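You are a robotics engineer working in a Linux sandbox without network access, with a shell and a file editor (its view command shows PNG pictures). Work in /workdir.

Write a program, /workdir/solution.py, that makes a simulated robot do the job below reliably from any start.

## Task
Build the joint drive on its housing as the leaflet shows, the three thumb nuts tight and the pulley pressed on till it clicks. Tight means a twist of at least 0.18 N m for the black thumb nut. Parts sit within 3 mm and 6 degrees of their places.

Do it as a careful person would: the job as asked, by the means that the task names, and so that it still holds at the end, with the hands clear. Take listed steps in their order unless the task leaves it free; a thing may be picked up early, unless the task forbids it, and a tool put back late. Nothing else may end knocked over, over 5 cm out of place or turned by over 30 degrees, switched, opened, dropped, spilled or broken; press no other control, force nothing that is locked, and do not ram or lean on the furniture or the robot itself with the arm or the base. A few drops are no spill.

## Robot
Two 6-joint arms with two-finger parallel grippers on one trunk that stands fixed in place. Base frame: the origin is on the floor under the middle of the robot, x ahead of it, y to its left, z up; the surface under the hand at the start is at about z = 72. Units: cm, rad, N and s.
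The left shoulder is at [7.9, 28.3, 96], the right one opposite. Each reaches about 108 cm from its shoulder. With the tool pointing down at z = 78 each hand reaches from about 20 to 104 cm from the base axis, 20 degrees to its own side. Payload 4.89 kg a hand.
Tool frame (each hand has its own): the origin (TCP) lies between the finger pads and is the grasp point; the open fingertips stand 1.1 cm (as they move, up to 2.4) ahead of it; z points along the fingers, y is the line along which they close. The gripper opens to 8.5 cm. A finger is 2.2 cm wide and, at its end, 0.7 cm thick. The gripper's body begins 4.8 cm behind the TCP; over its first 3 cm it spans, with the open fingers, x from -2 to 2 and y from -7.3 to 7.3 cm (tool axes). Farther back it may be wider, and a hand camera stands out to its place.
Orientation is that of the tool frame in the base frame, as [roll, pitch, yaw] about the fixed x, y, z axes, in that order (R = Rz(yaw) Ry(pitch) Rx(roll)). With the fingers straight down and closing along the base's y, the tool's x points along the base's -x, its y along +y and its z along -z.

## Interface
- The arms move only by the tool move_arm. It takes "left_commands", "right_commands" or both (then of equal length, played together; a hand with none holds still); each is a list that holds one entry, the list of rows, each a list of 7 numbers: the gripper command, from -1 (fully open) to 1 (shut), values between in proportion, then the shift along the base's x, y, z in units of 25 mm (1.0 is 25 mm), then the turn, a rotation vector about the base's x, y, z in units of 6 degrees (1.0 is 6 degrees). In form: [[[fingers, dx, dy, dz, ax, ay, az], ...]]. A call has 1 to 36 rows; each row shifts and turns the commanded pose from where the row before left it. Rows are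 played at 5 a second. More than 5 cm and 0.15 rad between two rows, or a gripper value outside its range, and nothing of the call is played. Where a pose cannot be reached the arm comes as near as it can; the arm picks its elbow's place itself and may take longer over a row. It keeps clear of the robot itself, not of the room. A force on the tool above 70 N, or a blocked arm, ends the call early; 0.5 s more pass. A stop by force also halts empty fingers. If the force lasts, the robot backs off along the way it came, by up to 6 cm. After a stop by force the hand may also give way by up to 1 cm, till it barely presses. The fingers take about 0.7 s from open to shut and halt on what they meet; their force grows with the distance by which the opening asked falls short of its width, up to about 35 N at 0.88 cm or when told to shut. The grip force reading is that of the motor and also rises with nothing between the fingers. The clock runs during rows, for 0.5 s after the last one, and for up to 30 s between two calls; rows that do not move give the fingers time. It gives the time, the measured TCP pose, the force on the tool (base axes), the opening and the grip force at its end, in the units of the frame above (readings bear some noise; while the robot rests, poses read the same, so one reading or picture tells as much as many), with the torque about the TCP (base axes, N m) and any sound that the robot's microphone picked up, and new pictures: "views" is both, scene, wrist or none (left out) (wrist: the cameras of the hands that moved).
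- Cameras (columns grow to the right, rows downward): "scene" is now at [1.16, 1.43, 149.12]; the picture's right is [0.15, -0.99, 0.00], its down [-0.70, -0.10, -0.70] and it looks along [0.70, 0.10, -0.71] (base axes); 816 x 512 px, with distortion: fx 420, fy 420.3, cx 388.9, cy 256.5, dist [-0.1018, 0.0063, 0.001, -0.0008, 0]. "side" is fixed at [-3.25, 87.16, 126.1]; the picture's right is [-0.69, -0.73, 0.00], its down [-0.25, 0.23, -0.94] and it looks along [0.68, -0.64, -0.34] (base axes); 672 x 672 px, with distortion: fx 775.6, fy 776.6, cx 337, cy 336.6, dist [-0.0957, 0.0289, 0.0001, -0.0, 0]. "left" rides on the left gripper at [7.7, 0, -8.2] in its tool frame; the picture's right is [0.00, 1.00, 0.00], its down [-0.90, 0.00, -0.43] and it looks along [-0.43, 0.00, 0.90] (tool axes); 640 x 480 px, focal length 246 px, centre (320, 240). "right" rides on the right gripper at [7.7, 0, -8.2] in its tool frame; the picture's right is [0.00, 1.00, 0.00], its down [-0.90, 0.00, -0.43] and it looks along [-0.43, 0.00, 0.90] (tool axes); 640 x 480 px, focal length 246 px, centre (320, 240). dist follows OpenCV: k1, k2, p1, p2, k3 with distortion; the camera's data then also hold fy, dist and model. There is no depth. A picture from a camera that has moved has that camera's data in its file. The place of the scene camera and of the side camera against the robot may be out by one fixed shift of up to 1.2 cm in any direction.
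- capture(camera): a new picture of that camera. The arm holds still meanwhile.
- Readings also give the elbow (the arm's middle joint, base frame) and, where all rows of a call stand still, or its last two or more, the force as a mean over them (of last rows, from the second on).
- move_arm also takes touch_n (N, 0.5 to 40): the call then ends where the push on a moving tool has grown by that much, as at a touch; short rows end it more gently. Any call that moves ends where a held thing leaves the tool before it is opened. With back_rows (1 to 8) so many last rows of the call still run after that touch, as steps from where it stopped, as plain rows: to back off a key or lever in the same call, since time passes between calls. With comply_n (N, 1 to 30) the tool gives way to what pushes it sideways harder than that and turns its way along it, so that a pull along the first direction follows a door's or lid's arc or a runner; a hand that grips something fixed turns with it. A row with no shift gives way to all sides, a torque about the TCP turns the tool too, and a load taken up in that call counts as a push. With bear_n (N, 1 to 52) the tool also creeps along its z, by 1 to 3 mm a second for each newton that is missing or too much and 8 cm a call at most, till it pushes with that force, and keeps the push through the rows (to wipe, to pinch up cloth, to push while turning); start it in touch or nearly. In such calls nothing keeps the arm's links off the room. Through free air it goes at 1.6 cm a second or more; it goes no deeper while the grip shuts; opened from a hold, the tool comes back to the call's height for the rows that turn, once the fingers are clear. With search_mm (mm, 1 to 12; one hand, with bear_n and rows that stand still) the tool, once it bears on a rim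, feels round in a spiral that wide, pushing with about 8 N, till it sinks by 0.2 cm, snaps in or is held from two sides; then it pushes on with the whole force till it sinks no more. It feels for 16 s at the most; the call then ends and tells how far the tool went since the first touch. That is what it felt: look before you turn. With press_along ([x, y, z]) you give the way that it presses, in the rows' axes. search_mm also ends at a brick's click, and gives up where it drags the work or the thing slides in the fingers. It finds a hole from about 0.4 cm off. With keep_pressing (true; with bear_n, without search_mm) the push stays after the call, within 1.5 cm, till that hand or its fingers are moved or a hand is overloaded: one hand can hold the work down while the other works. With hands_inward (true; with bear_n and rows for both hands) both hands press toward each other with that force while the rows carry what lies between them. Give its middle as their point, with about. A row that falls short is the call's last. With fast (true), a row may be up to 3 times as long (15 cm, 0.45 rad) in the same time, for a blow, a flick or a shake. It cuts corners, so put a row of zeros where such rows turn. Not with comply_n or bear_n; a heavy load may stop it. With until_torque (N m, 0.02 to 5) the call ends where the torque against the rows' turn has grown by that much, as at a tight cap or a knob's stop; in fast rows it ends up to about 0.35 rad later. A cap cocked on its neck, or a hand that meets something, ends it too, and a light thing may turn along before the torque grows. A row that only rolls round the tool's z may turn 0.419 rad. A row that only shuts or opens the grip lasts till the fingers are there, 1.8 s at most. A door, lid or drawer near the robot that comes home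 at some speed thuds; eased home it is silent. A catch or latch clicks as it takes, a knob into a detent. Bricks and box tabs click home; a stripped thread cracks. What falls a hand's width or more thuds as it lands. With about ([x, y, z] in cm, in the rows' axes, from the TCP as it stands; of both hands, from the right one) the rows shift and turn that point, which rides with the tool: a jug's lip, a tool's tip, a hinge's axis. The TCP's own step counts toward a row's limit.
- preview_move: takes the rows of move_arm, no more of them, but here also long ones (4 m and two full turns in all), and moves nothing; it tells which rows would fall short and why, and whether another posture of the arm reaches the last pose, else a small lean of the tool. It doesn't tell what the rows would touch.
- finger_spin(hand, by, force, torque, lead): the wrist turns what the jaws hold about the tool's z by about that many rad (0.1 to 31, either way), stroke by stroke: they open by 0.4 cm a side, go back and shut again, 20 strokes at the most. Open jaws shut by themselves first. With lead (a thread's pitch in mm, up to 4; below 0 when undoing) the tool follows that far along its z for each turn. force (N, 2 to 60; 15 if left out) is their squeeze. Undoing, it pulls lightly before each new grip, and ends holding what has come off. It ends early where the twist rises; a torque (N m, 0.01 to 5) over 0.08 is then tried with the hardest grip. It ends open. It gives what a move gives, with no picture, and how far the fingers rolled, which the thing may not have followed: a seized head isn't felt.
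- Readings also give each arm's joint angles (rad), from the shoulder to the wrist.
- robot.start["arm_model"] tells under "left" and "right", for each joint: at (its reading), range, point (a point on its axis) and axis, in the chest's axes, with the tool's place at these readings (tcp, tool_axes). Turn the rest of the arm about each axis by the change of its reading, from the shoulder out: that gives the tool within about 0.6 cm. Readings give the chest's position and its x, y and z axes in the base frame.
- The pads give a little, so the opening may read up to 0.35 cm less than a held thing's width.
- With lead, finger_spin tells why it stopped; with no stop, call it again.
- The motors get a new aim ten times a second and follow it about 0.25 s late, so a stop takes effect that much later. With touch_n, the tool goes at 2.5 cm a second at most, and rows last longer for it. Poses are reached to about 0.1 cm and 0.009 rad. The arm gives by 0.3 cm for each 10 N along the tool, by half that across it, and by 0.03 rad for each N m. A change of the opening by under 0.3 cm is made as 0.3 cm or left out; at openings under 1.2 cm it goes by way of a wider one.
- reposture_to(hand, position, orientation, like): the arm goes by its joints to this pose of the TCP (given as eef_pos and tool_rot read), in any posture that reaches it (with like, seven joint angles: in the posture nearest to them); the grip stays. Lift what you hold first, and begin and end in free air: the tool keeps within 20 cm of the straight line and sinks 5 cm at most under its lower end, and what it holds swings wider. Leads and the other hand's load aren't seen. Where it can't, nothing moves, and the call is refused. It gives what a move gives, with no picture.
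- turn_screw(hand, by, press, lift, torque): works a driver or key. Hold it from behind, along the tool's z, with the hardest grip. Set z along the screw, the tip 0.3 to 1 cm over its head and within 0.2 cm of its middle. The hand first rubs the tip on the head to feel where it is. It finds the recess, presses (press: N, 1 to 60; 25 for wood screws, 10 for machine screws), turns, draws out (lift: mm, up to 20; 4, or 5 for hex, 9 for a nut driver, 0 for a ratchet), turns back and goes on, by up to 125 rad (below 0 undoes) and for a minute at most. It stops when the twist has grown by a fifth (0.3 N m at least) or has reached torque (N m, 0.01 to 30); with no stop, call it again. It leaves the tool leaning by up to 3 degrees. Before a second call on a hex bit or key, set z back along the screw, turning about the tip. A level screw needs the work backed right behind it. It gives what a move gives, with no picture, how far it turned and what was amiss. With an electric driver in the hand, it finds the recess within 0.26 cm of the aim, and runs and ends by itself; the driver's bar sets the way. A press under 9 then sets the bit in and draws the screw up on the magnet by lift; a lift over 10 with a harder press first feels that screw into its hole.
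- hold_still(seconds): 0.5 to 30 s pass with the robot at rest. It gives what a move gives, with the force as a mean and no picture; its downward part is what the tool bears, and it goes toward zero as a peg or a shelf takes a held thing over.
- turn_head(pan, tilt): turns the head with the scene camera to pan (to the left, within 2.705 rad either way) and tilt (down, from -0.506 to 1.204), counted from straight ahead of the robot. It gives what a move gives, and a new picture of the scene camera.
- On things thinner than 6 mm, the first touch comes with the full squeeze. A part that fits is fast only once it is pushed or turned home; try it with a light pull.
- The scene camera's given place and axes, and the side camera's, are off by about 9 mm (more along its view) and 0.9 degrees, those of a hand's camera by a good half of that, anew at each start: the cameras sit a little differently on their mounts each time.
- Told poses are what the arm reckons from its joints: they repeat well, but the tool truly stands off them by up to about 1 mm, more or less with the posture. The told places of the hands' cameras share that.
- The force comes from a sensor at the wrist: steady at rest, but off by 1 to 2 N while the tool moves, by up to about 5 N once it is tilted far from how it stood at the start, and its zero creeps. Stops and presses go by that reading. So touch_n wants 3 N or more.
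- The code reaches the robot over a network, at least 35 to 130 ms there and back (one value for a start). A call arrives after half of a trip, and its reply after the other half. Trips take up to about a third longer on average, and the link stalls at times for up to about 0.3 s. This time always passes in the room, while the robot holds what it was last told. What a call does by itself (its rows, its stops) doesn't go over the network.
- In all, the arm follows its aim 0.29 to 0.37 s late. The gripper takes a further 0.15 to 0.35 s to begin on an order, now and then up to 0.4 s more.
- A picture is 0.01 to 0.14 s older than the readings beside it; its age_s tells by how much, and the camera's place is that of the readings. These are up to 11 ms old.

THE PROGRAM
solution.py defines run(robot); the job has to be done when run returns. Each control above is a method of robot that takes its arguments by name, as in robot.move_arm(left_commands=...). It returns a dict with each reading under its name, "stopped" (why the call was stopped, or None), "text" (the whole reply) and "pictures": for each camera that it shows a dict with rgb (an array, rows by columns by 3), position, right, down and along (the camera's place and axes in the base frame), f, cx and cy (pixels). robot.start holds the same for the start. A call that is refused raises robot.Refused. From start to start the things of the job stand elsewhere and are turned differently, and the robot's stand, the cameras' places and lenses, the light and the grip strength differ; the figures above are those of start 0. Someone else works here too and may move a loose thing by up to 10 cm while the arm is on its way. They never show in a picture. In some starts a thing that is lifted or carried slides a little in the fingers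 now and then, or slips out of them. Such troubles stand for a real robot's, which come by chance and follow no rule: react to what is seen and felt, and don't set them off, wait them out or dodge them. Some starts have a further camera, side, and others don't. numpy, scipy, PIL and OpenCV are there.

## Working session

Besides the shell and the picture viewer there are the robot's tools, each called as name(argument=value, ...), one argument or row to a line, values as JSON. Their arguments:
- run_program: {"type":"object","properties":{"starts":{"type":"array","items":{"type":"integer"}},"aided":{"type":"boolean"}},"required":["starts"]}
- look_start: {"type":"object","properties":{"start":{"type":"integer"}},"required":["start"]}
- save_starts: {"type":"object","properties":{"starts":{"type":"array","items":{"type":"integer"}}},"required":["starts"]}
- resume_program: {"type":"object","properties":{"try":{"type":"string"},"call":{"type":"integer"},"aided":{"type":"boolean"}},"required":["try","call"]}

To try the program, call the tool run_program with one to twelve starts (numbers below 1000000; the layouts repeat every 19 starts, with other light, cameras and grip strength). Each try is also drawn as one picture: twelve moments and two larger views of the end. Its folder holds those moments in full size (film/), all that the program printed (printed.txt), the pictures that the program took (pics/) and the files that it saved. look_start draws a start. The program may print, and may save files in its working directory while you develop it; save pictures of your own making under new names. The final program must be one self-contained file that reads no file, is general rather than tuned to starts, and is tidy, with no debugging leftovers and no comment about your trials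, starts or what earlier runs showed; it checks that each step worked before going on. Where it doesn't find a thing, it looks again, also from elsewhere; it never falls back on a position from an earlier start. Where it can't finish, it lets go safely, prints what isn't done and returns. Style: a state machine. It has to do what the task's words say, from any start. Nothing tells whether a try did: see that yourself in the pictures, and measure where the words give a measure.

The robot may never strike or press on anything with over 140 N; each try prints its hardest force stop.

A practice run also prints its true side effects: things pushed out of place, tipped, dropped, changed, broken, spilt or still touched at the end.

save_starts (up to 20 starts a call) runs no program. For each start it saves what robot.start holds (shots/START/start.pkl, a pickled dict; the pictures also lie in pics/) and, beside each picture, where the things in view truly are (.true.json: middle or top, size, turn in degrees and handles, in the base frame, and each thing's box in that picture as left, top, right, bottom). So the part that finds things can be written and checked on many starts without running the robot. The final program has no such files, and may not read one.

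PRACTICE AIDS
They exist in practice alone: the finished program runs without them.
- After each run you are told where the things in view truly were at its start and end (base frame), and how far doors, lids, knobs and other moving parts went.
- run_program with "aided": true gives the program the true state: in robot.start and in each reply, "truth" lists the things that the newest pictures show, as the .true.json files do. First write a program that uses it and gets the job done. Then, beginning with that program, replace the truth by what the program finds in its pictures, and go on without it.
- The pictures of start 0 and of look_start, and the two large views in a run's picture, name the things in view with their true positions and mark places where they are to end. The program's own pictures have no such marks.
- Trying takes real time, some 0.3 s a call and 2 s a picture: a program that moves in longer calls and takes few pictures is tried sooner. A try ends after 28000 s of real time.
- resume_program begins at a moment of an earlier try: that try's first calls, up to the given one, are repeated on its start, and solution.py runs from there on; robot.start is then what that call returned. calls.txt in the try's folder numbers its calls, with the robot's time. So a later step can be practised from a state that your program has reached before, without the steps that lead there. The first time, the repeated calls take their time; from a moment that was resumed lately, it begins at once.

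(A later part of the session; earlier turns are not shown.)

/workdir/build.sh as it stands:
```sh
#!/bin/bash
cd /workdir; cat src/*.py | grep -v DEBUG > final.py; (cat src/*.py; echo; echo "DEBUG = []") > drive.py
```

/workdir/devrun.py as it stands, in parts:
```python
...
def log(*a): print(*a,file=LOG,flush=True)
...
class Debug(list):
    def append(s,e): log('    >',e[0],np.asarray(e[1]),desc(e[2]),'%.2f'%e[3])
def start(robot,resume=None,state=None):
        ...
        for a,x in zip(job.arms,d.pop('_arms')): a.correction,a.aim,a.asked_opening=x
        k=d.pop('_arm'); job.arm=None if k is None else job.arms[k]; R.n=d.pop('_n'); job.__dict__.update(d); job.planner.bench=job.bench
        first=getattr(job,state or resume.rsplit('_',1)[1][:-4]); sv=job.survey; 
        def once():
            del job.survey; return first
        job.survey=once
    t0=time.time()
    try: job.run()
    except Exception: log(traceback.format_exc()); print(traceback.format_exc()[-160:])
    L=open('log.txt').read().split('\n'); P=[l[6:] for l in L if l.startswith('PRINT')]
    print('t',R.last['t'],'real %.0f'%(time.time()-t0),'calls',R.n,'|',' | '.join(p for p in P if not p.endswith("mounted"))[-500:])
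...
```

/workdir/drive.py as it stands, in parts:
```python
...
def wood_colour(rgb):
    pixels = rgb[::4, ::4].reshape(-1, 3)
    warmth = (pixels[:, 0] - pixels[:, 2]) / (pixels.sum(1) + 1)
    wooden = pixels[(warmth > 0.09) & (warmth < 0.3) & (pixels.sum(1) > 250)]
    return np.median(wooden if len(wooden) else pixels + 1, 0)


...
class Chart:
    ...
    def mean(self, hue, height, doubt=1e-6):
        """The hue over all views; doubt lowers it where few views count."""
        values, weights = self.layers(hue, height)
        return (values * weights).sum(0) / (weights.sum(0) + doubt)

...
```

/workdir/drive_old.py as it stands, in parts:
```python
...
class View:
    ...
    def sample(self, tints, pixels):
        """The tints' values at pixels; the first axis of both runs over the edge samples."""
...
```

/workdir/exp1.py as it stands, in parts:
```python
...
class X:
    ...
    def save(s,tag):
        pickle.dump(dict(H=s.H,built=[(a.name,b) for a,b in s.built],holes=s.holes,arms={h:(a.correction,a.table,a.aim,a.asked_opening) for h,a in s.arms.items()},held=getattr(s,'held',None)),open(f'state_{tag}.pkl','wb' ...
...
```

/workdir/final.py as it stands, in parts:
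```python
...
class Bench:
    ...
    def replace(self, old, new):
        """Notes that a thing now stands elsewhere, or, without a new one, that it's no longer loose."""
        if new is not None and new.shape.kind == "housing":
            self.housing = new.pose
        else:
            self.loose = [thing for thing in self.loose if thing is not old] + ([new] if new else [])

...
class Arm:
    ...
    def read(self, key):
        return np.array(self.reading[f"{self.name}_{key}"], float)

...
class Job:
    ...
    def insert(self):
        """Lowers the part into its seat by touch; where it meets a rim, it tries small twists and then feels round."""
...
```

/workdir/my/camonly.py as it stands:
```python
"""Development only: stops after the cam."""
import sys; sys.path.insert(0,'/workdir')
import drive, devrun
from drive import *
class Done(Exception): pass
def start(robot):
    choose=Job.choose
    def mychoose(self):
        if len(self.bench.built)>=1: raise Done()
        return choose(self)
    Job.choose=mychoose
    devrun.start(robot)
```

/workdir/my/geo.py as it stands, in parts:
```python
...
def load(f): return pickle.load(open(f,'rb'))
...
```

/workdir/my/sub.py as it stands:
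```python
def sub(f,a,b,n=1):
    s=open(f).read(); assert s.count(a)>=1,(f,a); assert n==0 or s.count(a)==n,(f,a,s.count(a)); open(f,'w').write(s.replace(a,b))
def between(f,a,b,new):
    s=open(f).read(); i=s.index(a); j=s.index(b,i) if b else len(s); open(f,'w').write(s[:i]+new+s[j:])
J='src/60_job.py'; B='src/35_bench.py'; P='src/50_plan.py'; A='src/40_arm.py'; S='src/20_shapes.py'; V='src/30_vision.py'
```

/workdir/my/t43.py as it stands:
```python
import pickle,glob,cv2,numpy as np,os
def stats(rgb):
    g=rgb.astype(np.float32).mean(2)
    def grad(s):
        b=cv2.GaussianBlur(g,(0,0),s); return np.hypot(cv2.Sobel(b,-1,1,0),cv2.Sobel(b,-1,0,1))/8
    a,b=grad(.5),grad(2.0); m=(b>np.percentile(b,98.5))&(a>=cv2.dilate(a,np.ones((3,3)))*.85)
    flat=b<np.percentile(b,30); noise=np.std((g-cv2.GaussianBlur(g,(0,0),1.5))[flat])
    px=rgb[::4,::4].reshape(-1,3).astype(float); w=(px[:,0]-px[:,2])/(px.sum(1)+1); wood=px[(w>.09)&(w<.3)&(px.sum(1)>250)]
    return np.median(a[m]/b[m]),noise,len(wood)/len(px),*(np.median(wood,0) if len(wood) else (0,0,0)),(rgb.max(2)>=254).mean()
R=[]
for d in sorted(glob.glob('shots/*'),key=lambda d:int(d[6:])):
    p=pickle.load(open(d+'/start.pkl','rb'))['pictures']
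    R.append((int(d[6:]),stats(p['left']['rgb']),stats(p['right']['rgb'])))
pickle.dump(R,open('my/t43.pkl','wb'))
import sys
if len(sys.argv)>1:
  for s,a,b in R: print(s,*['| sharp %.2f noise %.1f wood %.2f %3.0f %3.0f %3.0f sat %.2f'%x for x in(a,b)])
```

save_starts(
  starts=[319,320,321,322,323,324,325,326,327,328,329,330,331,332,333,334,335,336,337,338],
)

```text
shots/319: start.pkl, pics/000_scene.true.json, pics/000_right.true.json, pics/000_left.true.json, pics/000_side.true.json
shots/320: start.pkl, pics/000_scene.true.json, pics/000_right.true.json, pics/000_left.true.json, pics/000_side.true.json
shots/321: start.pkl, pics/000_scene.true.json, pics/000_right.true.json, pics/000_left.true.json, pics/000_side.true.json
shots/322: start.pkl, pics/000_scene.true.json, pics/000_right.true.json, pics/000_left.true.json, pics/000_side.true.json
shots/323: start.pkl, pics/000_scene.true.json, pics/000_right.true.json, pics/000_left.true.json, pics/000_side.true.json
shots/324: start.pkl, pics/000_scene.true.json, pics/000_right.true.json, pics/000_left.true.json, pics/000_side.true.json
shots/325: start.pkl, pics/000_scene.true.json, pics/000_right.true.json, pics/000_left.true.json, pics/000_side.true.json
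shots/326: start.pkl, pics/000_scene.true.json, pics/000_right.true.json, pics/000_left.true.json, pics/000_side.true.json
shots/327: start.pkl, pics/000_scene.true.json, pics/000_right.true.json, pics/000_left.true.json, pics/000_side.true.json
shots/328: start.pkl, pics/000_scene.true.json, pics/000_right.true.json, pics/000_left.true.json, pics/000_side.true.json
shots/329: start.pkl, pics/000_scene.true.json, pics/000_right.true.json, pics/000_left.true.json, pics/000_side.true.json
shots/330: start.pkl, pics/000_scene.true.json, pics/000_right.true.json, pics/000_left.true.json, pics/000_side.true.json
shots/331: start.pkl, pics/000_scene.true.json, pics/000_right.true.json, pics/000_left.true.json, pics/000_side.true.json
shots/332: start.pkl, pics/000_scene.true.json, pics/000_right.true.json, pics/000_left.true.json, pics/000_side.true.json
shots/333: start.pkl, pics/000_scene.true.json, pics/000_right.true.json, pics/000_left.true.json, pics/000_side.true.json
shots/334: start.pkl, pics/000_scene.true.json, pics/000_right.true.json, pics/000_left.true.json, pics/000_side.true.json
shots/335: start.pkl, pics/000_scene.true.json, pics/000_right.true.json, pics/000_left.true.json, pics/000_side.true.json
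shots/336: start.pkl, pics/000_scene.true.json, pics/000_right.true.json, pics/000_left.true.json, pics/000_side.true.json
shots/337: start.pkl, pics/000_scene.true.json, pics/000_right.true.json, pics/000_left.true.json, pics/000_side.true.json
shots/338: start.pkl, pics/000_scene.true.json, pics/000_right.true.json, pics/000_left.true.json, pics/000_side.true.json
```

save_starts(
  starts=[339,340,341,342,343,344,345,346,347,348,349,350,351,352,353,354,355,356,357,358],
)

```text
shots/339: start.pkl, pics/000_scene.true.json, pics/000_right.true.json, pics/000_left.true.json, pics/000_side.true.json
shots/340: start.pkl, pics/000_scene.true.json, pics/000_right.true.json, pics/000_left.true.json, pics/000_side.true.json
shots/341: start.pkl, pics/000_scene.true.json, pics/000_right.true.json, pics/000_left.true.json, pics/000_side.true.json
shots/342: start.pkl, pics/000_scene.true.json, pics/000_right.true.json, pics/000_left.true.json, pics/000_side.true.json
shots/343: start.pkl, pics/000_scene.true.json, pics/000_right.true.json, pics/000_left.true.json, pics/000_side.true.json
shots/344: start.pkl, pics/000_scene.true.json, pics/000_right.true.json, pics/000_left.true.json, pics/000_side.true.json
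shots/345: start.pkl, pics/000_scene.true.json, pics/000_right.true.json, pics/000_left.true.json, pics/000_side.true.json
shots/346: start.pkl, pics/000_scene.true.json, pics/000_right.true.json, pics/000_left.true.json, pics/000_side.true.json
shots/347: start.pkl, pics/000_scene.true.json, pics/000_right.true.json, pics/000_left.true.json, pics/000_side.true.json
shots/348: start.pkl, pics/000_scene.true.json, pics/000_right.true.json, pics/000_left.true.json, pics/000_side.true.json
shots/349: start.pkl, pics/000_scene.true.json, pics/000_right.true.json, pics/000_left.true.json, pics/000_side.true.json
shots/350: start.pkl, pics/000_scene.true.json, pics/000_right.true.json, pics/000_left.true.json, pics/000_side.true.json
shots/351: start.pkl, pics/000_scene.true.json, pics/000_right.true.json, pics/000_left.true.json, pics/000_side.true.json
shots/352: start.pkl, pics/000_scene.true.json, pics/000_right.true.json, pics/000_left.true.json, pics/000_side.true.json
shots/353: start.pkl, pics/000_scene.true.json, pics/000_right.true.json, pics/000_left.true.json, pics/000_side.true.json
shots/354: start.pkl, pics/000_scene.true.json, pics/000_right.true.json, pics/000_left.true.json, pics/000_side.true.json
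shots/355: start.pkl, pics/000_scene.true.json, pics/000_right.true.json, pics/000_left.true.json, pics/000_side.true.json
shots/356: start.pkl, pics/000_scene.true.json, pics/000_right.true.json, pics/000_left.true.json, pics/000_side.true.json
shots/357: start.pkl, pics/000_scene.true.json, pics/000_right.true.json, pics/000_left.true.json, pics/000_side.true.json
shots/358: start.pkl, pics/000_scene.true.json, pics/000_right.true.json, pics/000_left.true.json, pics/000_side.true.json
```

save_starts(
  starts=[359,360,361,362,363,364,365,366,367,368,369,370,371,372,373,374,375,376,377,378],
)

```text
shots/359: start.pkl, pics/000_scene.true.json, pics/000_right.true.json, pics/000_left.true.json, pics/000_side.true.json
shots/360: start.pkl, pics/000_scene.true.json, pics/000_right.true.json, pics/000_left.true.json, pics/000_side.true.json
shots/361: start.pkl, pics/000_scene.true.json, pics/000_right.true.json, pics/000_left.true.json, pics/000_side.true.json
shots/362: start.pkl, pics/000_scene.true.json, pics/000_right.true.json, pics/000_left.true.json, pics/000_side.true.json
shots/363: start.pkl, pics/000_scene.true.json, pics/000_right.true.json, pics/000_left.true.json, pics/000_side.true.json
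shots/364: start.pkl, pics/000_scene.true.json, pics/000_right.true.json, pics/000_left.true.json, pics/000_side.true.json
shots/365: start.pkl, pics/000_scene.true.json, pics/000_right.true.json, pics/000_left.true.json, pics/000_side.true.json
shots/366: start.pkl, pics/000_scene.true.json, pics/000_right.true.json, pics/000_left.true.json, pics/000_side.true.json
shots/367: start.pkl, pics/000_scene.true.json, pics/000_right.true.json, pics/000_left.true.json, pics/000_side.true.json
shots/368: start.pkl, pics/000_scene.true.json, pics/000_right.true.json, pics/000_left.true.json, pics/000_side.true.json
shots/369: start.pkl, pics/000_scene.true.json, pics/000_right.true.json, pics/000_left.true.json, pics/000_side.true.json
shots/370: start.pkl, pics/000_scene.true.json, pics/000_right.true.json, pics/000_left.true.json, pics/000_side.true.json
shots/371: start.pkl, pics/000_scene.true.json, pics/000_right.true.json, pics/000_left.true.json, pics/000_side.true.json
shots/372: start.pkl, pics/000_scene.true.json, pics/000_right.true.json, pics/000_left.true.json, pics/000_side.true.json
shots/373: start.pkl, pics/000_scene.true.json, pics/000_right.true.json, pics/000_left.true.json, pics/000_side.true.json
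shots/374: start.pkl, pics/000_scene.true.json, pics/000_right.true.json, pics/000_left.true.json, pics/000_side.true.json
shots/375: start.pkl, pics/000_scene.true.json, pics/000_right.true.json, pics/000_left.true.json, pics/000_side.true.json
shots/376: start.pkl, pics/000_scene.true.json, pics/000_right.true.json, pics/000_left.true.json, pics/000_side.true.json
shots/377: start.pkl, pics/000_scene.true.json, pics/000_right.true.json, pics/000_left.true.json, pics/000_side.true.json
shots/378: start.pkl, pics/000_scene.true.json, pics/000_right.true.json, pics/000_left.true.json, pics/000_side.true.json
```

save_starts(
  starts=[379,380,381,382,383,384,385,386,387,388,389,390,391,392,393,394,395,396,397,398],
)

```text
shots/379: start.pkl, pics/000_scene.true.json, pics/000_right.true.json, pics/000_left.true.json, pics/000_side.true.json
shots/380: start.pkl, pics/000_scene.true.json, pics/000_right.true.json, pics/000_left.true.json, pics/000_side.true.json
shots/381: start.pkl, pics/000_scene.true.json, pics/000_right.true.json, pics/000_left.true.json, pics/000_side.true.json
shots/382: start.pkl, pics/000_scene.true.json, pics/000_right.true.json, pics/000_left.true.json, pics/000_side.true.json
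shots/383: start.pkl, pics/000_scene.true.json, pics/000_right.true.json, pics/000_left.true.json, pics/000_side.true.json
shots/384: start.pkl, pics/000_scene.true.json, pics/000_right.true.json, pics/000_left.true.json, pics/000_side.true.json
shots/385: start.pkl, pics/000_scene.true.json, pics/000_right.true.json, pics/000_left.true.json, pics/000_side.true.json
shots/386: start.pkl, pics/000_scene.true.json, pics/000_right.true.json, pics/000_left.true.json, pics/000_side.true.json
shots/387: start.pkl, pics/000_scene.true.json, pics/000_right.true.json, pics/000_left.true.json, pics/000_side.true.json
shots/388: start.pkl, pics/000_scene.true.json, pics/000_right.true.json, pics/000_left.true.json, pics/000_side.true.json
shots/389: start.pkl, pics/000_scene.true.json, pics/000_right.true.json, pics/000_left.true.json, pics/000_side.true.json
shots/390: start.pkl, pics/000_scene.true.json, pics/000_right.true.json, pics/000_left.true.json, pics/000_side.true.json
shots/391: start.pkl, pics/000_scene.true.json, pics/000_right.true.json, pics/000_left.true.json, pics/000_side.true.json
shots/392: start.pkl, pics/000_scene.true.json, pics/000_right.true.json, pics/000_left.true.json, pics/000_side.true.json
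shots/393: start.pkl, pics/000_scene.true.json, pics/000_right.true.json, pics/000_left.true.json, pics/000_side.true.json
shots/394: start.pkl, pics/000_scene.true.json, pics/000_right.true.json, pics/000_left.true.json, pics/000_side.true.json
shots/395: start.pkl, pics/000_scene.true.json, pics/000_right.true.json, pics/000_left.true.json, pics/000_side.true.json
shots/396: start.pkl, pics/000_scene.true.json, pics/000_right.true.json, pics/000_left.true.json, pics/000_side.true.json
shots/397: start.pkl, pics/000_scene.true.json, pics/000_right.true.json, pics/000_left.true.json, pics/000_side.true.json
shots/398: start.pkl, pics/000_scene.true.json, pics/000_right.true.json, pics/000_left.true.json, pics/000_side.true.json
```

```bash
cd /workdir; python3 my/t43.py; python3 - <<'EOF'
import pickle,numpy as np
R=pickle.load(open('my/t43.pkl','rb'))
def top(name,key,n=6): print(name,' '.join(f'{s}(L{s%19}):{key(a,b):.2f}' for s,a,b in sorted(R,key=lambda r:key(r[1],r[2]))[:n]))
top('blur one',lambda a,b:min(a[0],b[0]),8); top('blur both',lambda a,b:max(a[0],b[0]),8); top('noise',lambda a,b:-max(a[1]/a[4],b[1]/b[4])*100)
top('dark',lambda a,b:min(a[4],b[4])); top('bright',lambda a,b:-max(a[3],b[3])); top('sat',lambda a,b:-max(a[6],b[6]))
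w=lambda x:(x[3]-x[5])/(sum(x[3:6])); top('cold',lambda a,b:100*min(w(a),w(b))); top('warm',lambda a,b:-100*max(w(a),w(b))); top('wood share',lambda a,b:min(a[2],b[2]))
EOF
```

```text
blur one 371(L10):1.78 208(L18):1.79 1(L1):1.81 372(L11):1.82 346(L4):1.86 341(L18):1.87 390(L10):1.87 339(L16):1.88
blur both 17(L17):1.98 325(L2):2.04 308(L4):2.06 208(L18):2.16 6(L6):2.16 388(L8):2.23 349(L7):2.26 313(L9):2.28
noise 361(L0):-2.03 372(L11):-1.93 343(L1):-1.90 335(L12):-1.89 331(L8):-1.84 300(L15):-1.81
dark 372(L11):104.50 15(L15):113.00 317(L13):113.00 335(L12):113.00 342(L0):113.00 392(L12):113.00
bright 389(L9):-238.00 373(L12):-229.00 16(L16):-227.00 367(L6):-225.00 397(L17):-225.00 356(L14):-224.00
sat 369(L8):-0.12 373(L12):-0.11 389(L9):-0.10 338(L15):-0.09 321(L17):-0.07 302(L17):-0.06
cold 398(L18):10.47 372(L11):10.47 305(L1):10.53 0(L0):10.60 330(L7):10.71 300(L15):10.73
warm 331(L8):-22.44 334(L11):-22.16 389(L9):-20.44 322(L18):-20.37 364(L3):-19.30 301(L16):-18.73
wood share 372(L11):0.01 398(L18):0.15 330(L7):0.20 327(L4):0.22 0(L0):0.22 318(L14):0.22
```

```bash
cd /workdir; python3 - <<'EOF'
import pickle,numpy as np,cv2
from PIL import Image
R={s:(a,b) for s,a,b in pickle.load(open('my/t43.pkl','rb'))}
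rows=[]
for s in(372,398,389,369,331,335):
    p=pickle.load(open(f'shots/{s}/start.pkl','rb'))['pictures']; print(s,*['| sharp %.2f noise %.1f wood %.2f %3.0f %3.0f %3.0f sat %.2f'%x for x in R[s]])
    for k in('left','right'):
        im=cv2.resize(p[k]['rgb'].astype(np.uint8),(320,240),interpolation=cv2.INTER_AREA); cv2.putText(im,f'{s} {k}',(3,14),0,.5,(255,255,0),1); rows.append(im)
Image.fromarray(np.vstack([np.hstack(rows[k:k+4]) for k in(0,4,8)])).save('my/o_t44.png')
EOF
```

```text
372 | sharp 2.29 noise 1.1 wood 0.33 156 146 109 sat 0.00 | sharp 1.82 noise 2.0 wood 0.01 106 104  76 sat 0.00
398 | sharp 2.47 noise 1.3 wood 0.34 135 127  95 sat 0.00 | sharp 2.37 noise 1.9 wood 0.15 168 160 121 sat 0.00
389 | sharp 2.19 noise 1.2 wood 0.61 194 154 102 sat 0.00 | sharp 2.51 noise 2.3 wood 0.47 238 206 146 sat 0.10
369 | sharp 1.98 noise 1.5 wood 0.34 222 195 149 sat 0.12 | sharp 2.78 noise 2.1 wood 0.27 195 169 127 sat 0.00
331 | sharp 2.90 noise 2.2 wood 0.53 161 120  80 sat 0.00 | sharp 2.68 noise 2.1 wood 0.34 179 150 107 sat 0.00
335 | sharp 2.59 noise 2.1 wood 0.34 125 113  85 sat 0.00 | sharp 2.50 noise 1.3 wood 0.37 152 136 104 sat 0.00
```

View /workdir/my/o_t44.png

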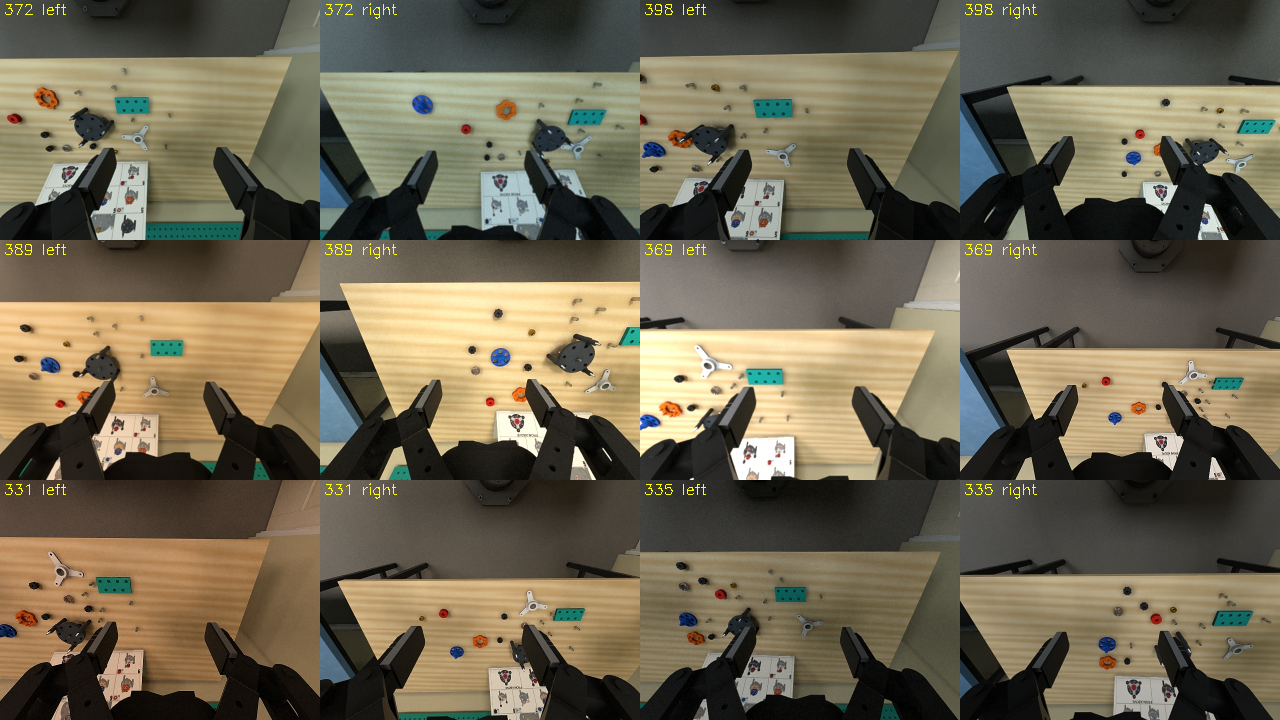

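```bash
cd /workdir; cat > my/t45.py <<'EOF'
from dv import *
import multiprocessing as mp, random
def new(rgb):
    pixels = rgb[::4, ::4].reshape(-1, 3) + 0.1
    light = pixels.sum(1)
    warmth = (pixels[:, 0] - pixels[:, 2]) / light
    plain = (light > 0.5 * np.percentile(light, 85)) & (warmth < 0.33)
    wooden = plain & (warmth > np.percentile(warmth[plain], 80) - 0.06)
    return np.median(pixels[wooden], 0), wooden.mean()
def one(f):
    if f.endswith('.vw'): rgb=cv2.imdecode(load(f)['png'],1).astype(np.float32)
    else: rgb=pickle.load(open(f[:-1],'rb'))['pictures'][{'l':'left','r':'right'}[f[-1]]]['rgb'].astype(np.float32)
    a=wood_colour(rgb); b,sh=new(rgb); return f,a,b,sh
if __name__=='__main__':
    fs=glob.glob('runs/02[5-6]_*/0*.vw')+glob.glob('runs/03[013]_*/0*.vw'); random.seed(0); fs=random.sample(fs,2000)+[f+k for f in glob.glob('shots/*/start.pkl') for k in'lr']
    with mp.Pool(2) as p: R=p.map(one,fs)
    q=np.array([np.log(b/a) for _,a,b,_ in R]); L=q.mean(1); C=q-L[:,None]
    print('light pct',np.percentile(L,[0,.1,1,50,99,99.9,100]),'chroma',np.percentile(abs(C).max(1),[50,99,99.9,100]),'share',np.percentile([r[3] for r in R],[0,1,50]))
    for k in np.argsort(-abs(q).max(1))[:10]: print(R[k])
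    for d in('runs/033_start208','runs/031_start10'):
        X=[(load(f)['arm'],one(f)[2]) for f in sorted(glob.glob(d+'/0*.vw'))]
        for arm in('left','right'):
            x=np.array([b for a,b in X if a==arm]); print(d,arm,'sum',np.percentile(x.sum(1),[0,50,100]),'warmth',np.percentile((x[:,0]-x[:,2])/x.sum(1),[0,50,100]))
EOF
time python3 my/t45.py
```

```text
light pct [-0.179 -0.151 -0.064  0.001  0.043  0.084  0.407] chroma [0.003 0.019 0.032 0.091] share [0.272 0.312 0.59 ]
('shots/372/start.pklr', array([106. , 104.5,  76. ], dtype=float32), array([149.1, 153.1, 125.1], dtype=float32), np.float64(0.42421875))
('runs/030_start15/0006_survey_none.vw', array([124., 105.,  75.], dtype=float32), array([105.1,  89.1,  61.1], dtype=float32), np.float64(0.5239583333333333))
('runs/025_start74/0196_pick_pin.vw', array([141., 118.,  82.], dtype=float32), array([118.1,  99.1,  68.1], dtype=float32), np.float64(0.37114583333333334))
('runs/030_start17/0465_pick_pulley.vw', array([141., 124.,  90.], dtype=float32), array([121.1, 106.1,  76.1], dtype=float32), np.float64(0.5700520833333333))
('runs/030_start15/0295_survey_cover.vw', array([122., 103.,  73.], dtype=float32), array([110.1,  92.1,  63.1], dtype=float32), np.float64(0.6086979166666666))
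('runs/030_start7/0091_pick_cam.vw', array([128., 118.,  84.], dtype=float32), array([119.1, 105.1,  73.1], dtype=float32), np.float64(0.42864583333333334))
('runs/030_start15/0231_look_cover.vw', array([121., 101.,  70.], dtype=float32), array([107.1,  90.1,  61.1], dtype=float32), np.float64(0.58875))
('runs/025_start74/0170_pick_pin.vw', array([140., 117.,  81.], dtype=float32), array([124.1, 103.1,  71.1], dtype=float32), np.float64(0.5472395833333333))
('runs/031_start17/0141_pick_pin.vw', array([144., 126.,  91.], dtype=float32), array([129.1, 113.1,  80.1], dtype=float32), np.float64(0.540625))
('runs/026_start68/0065_look_pin.vw', array([150., 127.,  94.], dtype=float32), array([137.1, 116.1,  83.1], dtype=float32), np.float64(0.45098958333333333))
runs/033_start208 left sum [353.3 392.3 448.3] warmth [0.105 0.114 0.12 ]
runs/033_start208 right sum [378.3 432.3 458.3] warmth [0.105 0.113 0.127]
runs/031_start10 left sum [396.3 465.8 526.3] warmth [0.16  0.173 0.18 ]
runs/031_start10 right sum [429.3 493.3 562.3] warmth [0.158 0.172 0.187]
real	0m13.124s
user	0m18.661s
sys	0m0.744s
```

```bash
cd /workdir; python3 - <<'EOF'
import sys; sys.path.insert(0,'my')
from sub import *
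between(V,'def wood_colour(rgb):','def pick_out','''def wood_colour(rgb):
    """The colour of the bench's wood: whatever the camera's cast, it is the warmest of the wide, light surfaces."""
    pixels = rgb[::4, ::4].reshape(-1, 3) + 0.1
    light = pixels.sum(1)
    warmth = (pixels[:, 0] - pixels[:, 2]) / light
    plain = (light > 0.5 * np.percentile(light, 85)) & (warmth < 0.33)
    return np.median(pixels[plain & (warmth > np.percentile(warmth[plain], 80) - 0.06)], 0)


''')
EOF
./build.sh; python3 my/lint.py final.py | grep -E "undefined|long|unused (glob|meth|attr)|shadow" | grep -vE " (shape|kind|hole|name)$"
python3 - <<'EOF'
s=open('/workdir/devrun.py').read()
s=s.replace("except Exception: log(traceback.format_exc()); print(traceback.format_exc()[-160:])","except Exception as e: log(traceback.format_exc()); type(e).__name__=='Done' or print(traceback.format_exc()[-160:])")
open('/workdir/devrun.py','w').write(s)
EOF
cat > solution.py <<'EOF'
import sys; sys.path.insert(0,'/workdir/my')
import camonly
def run(robot): camonly.start(robot)
EOF
```

```text
unused globals {'run'}
```

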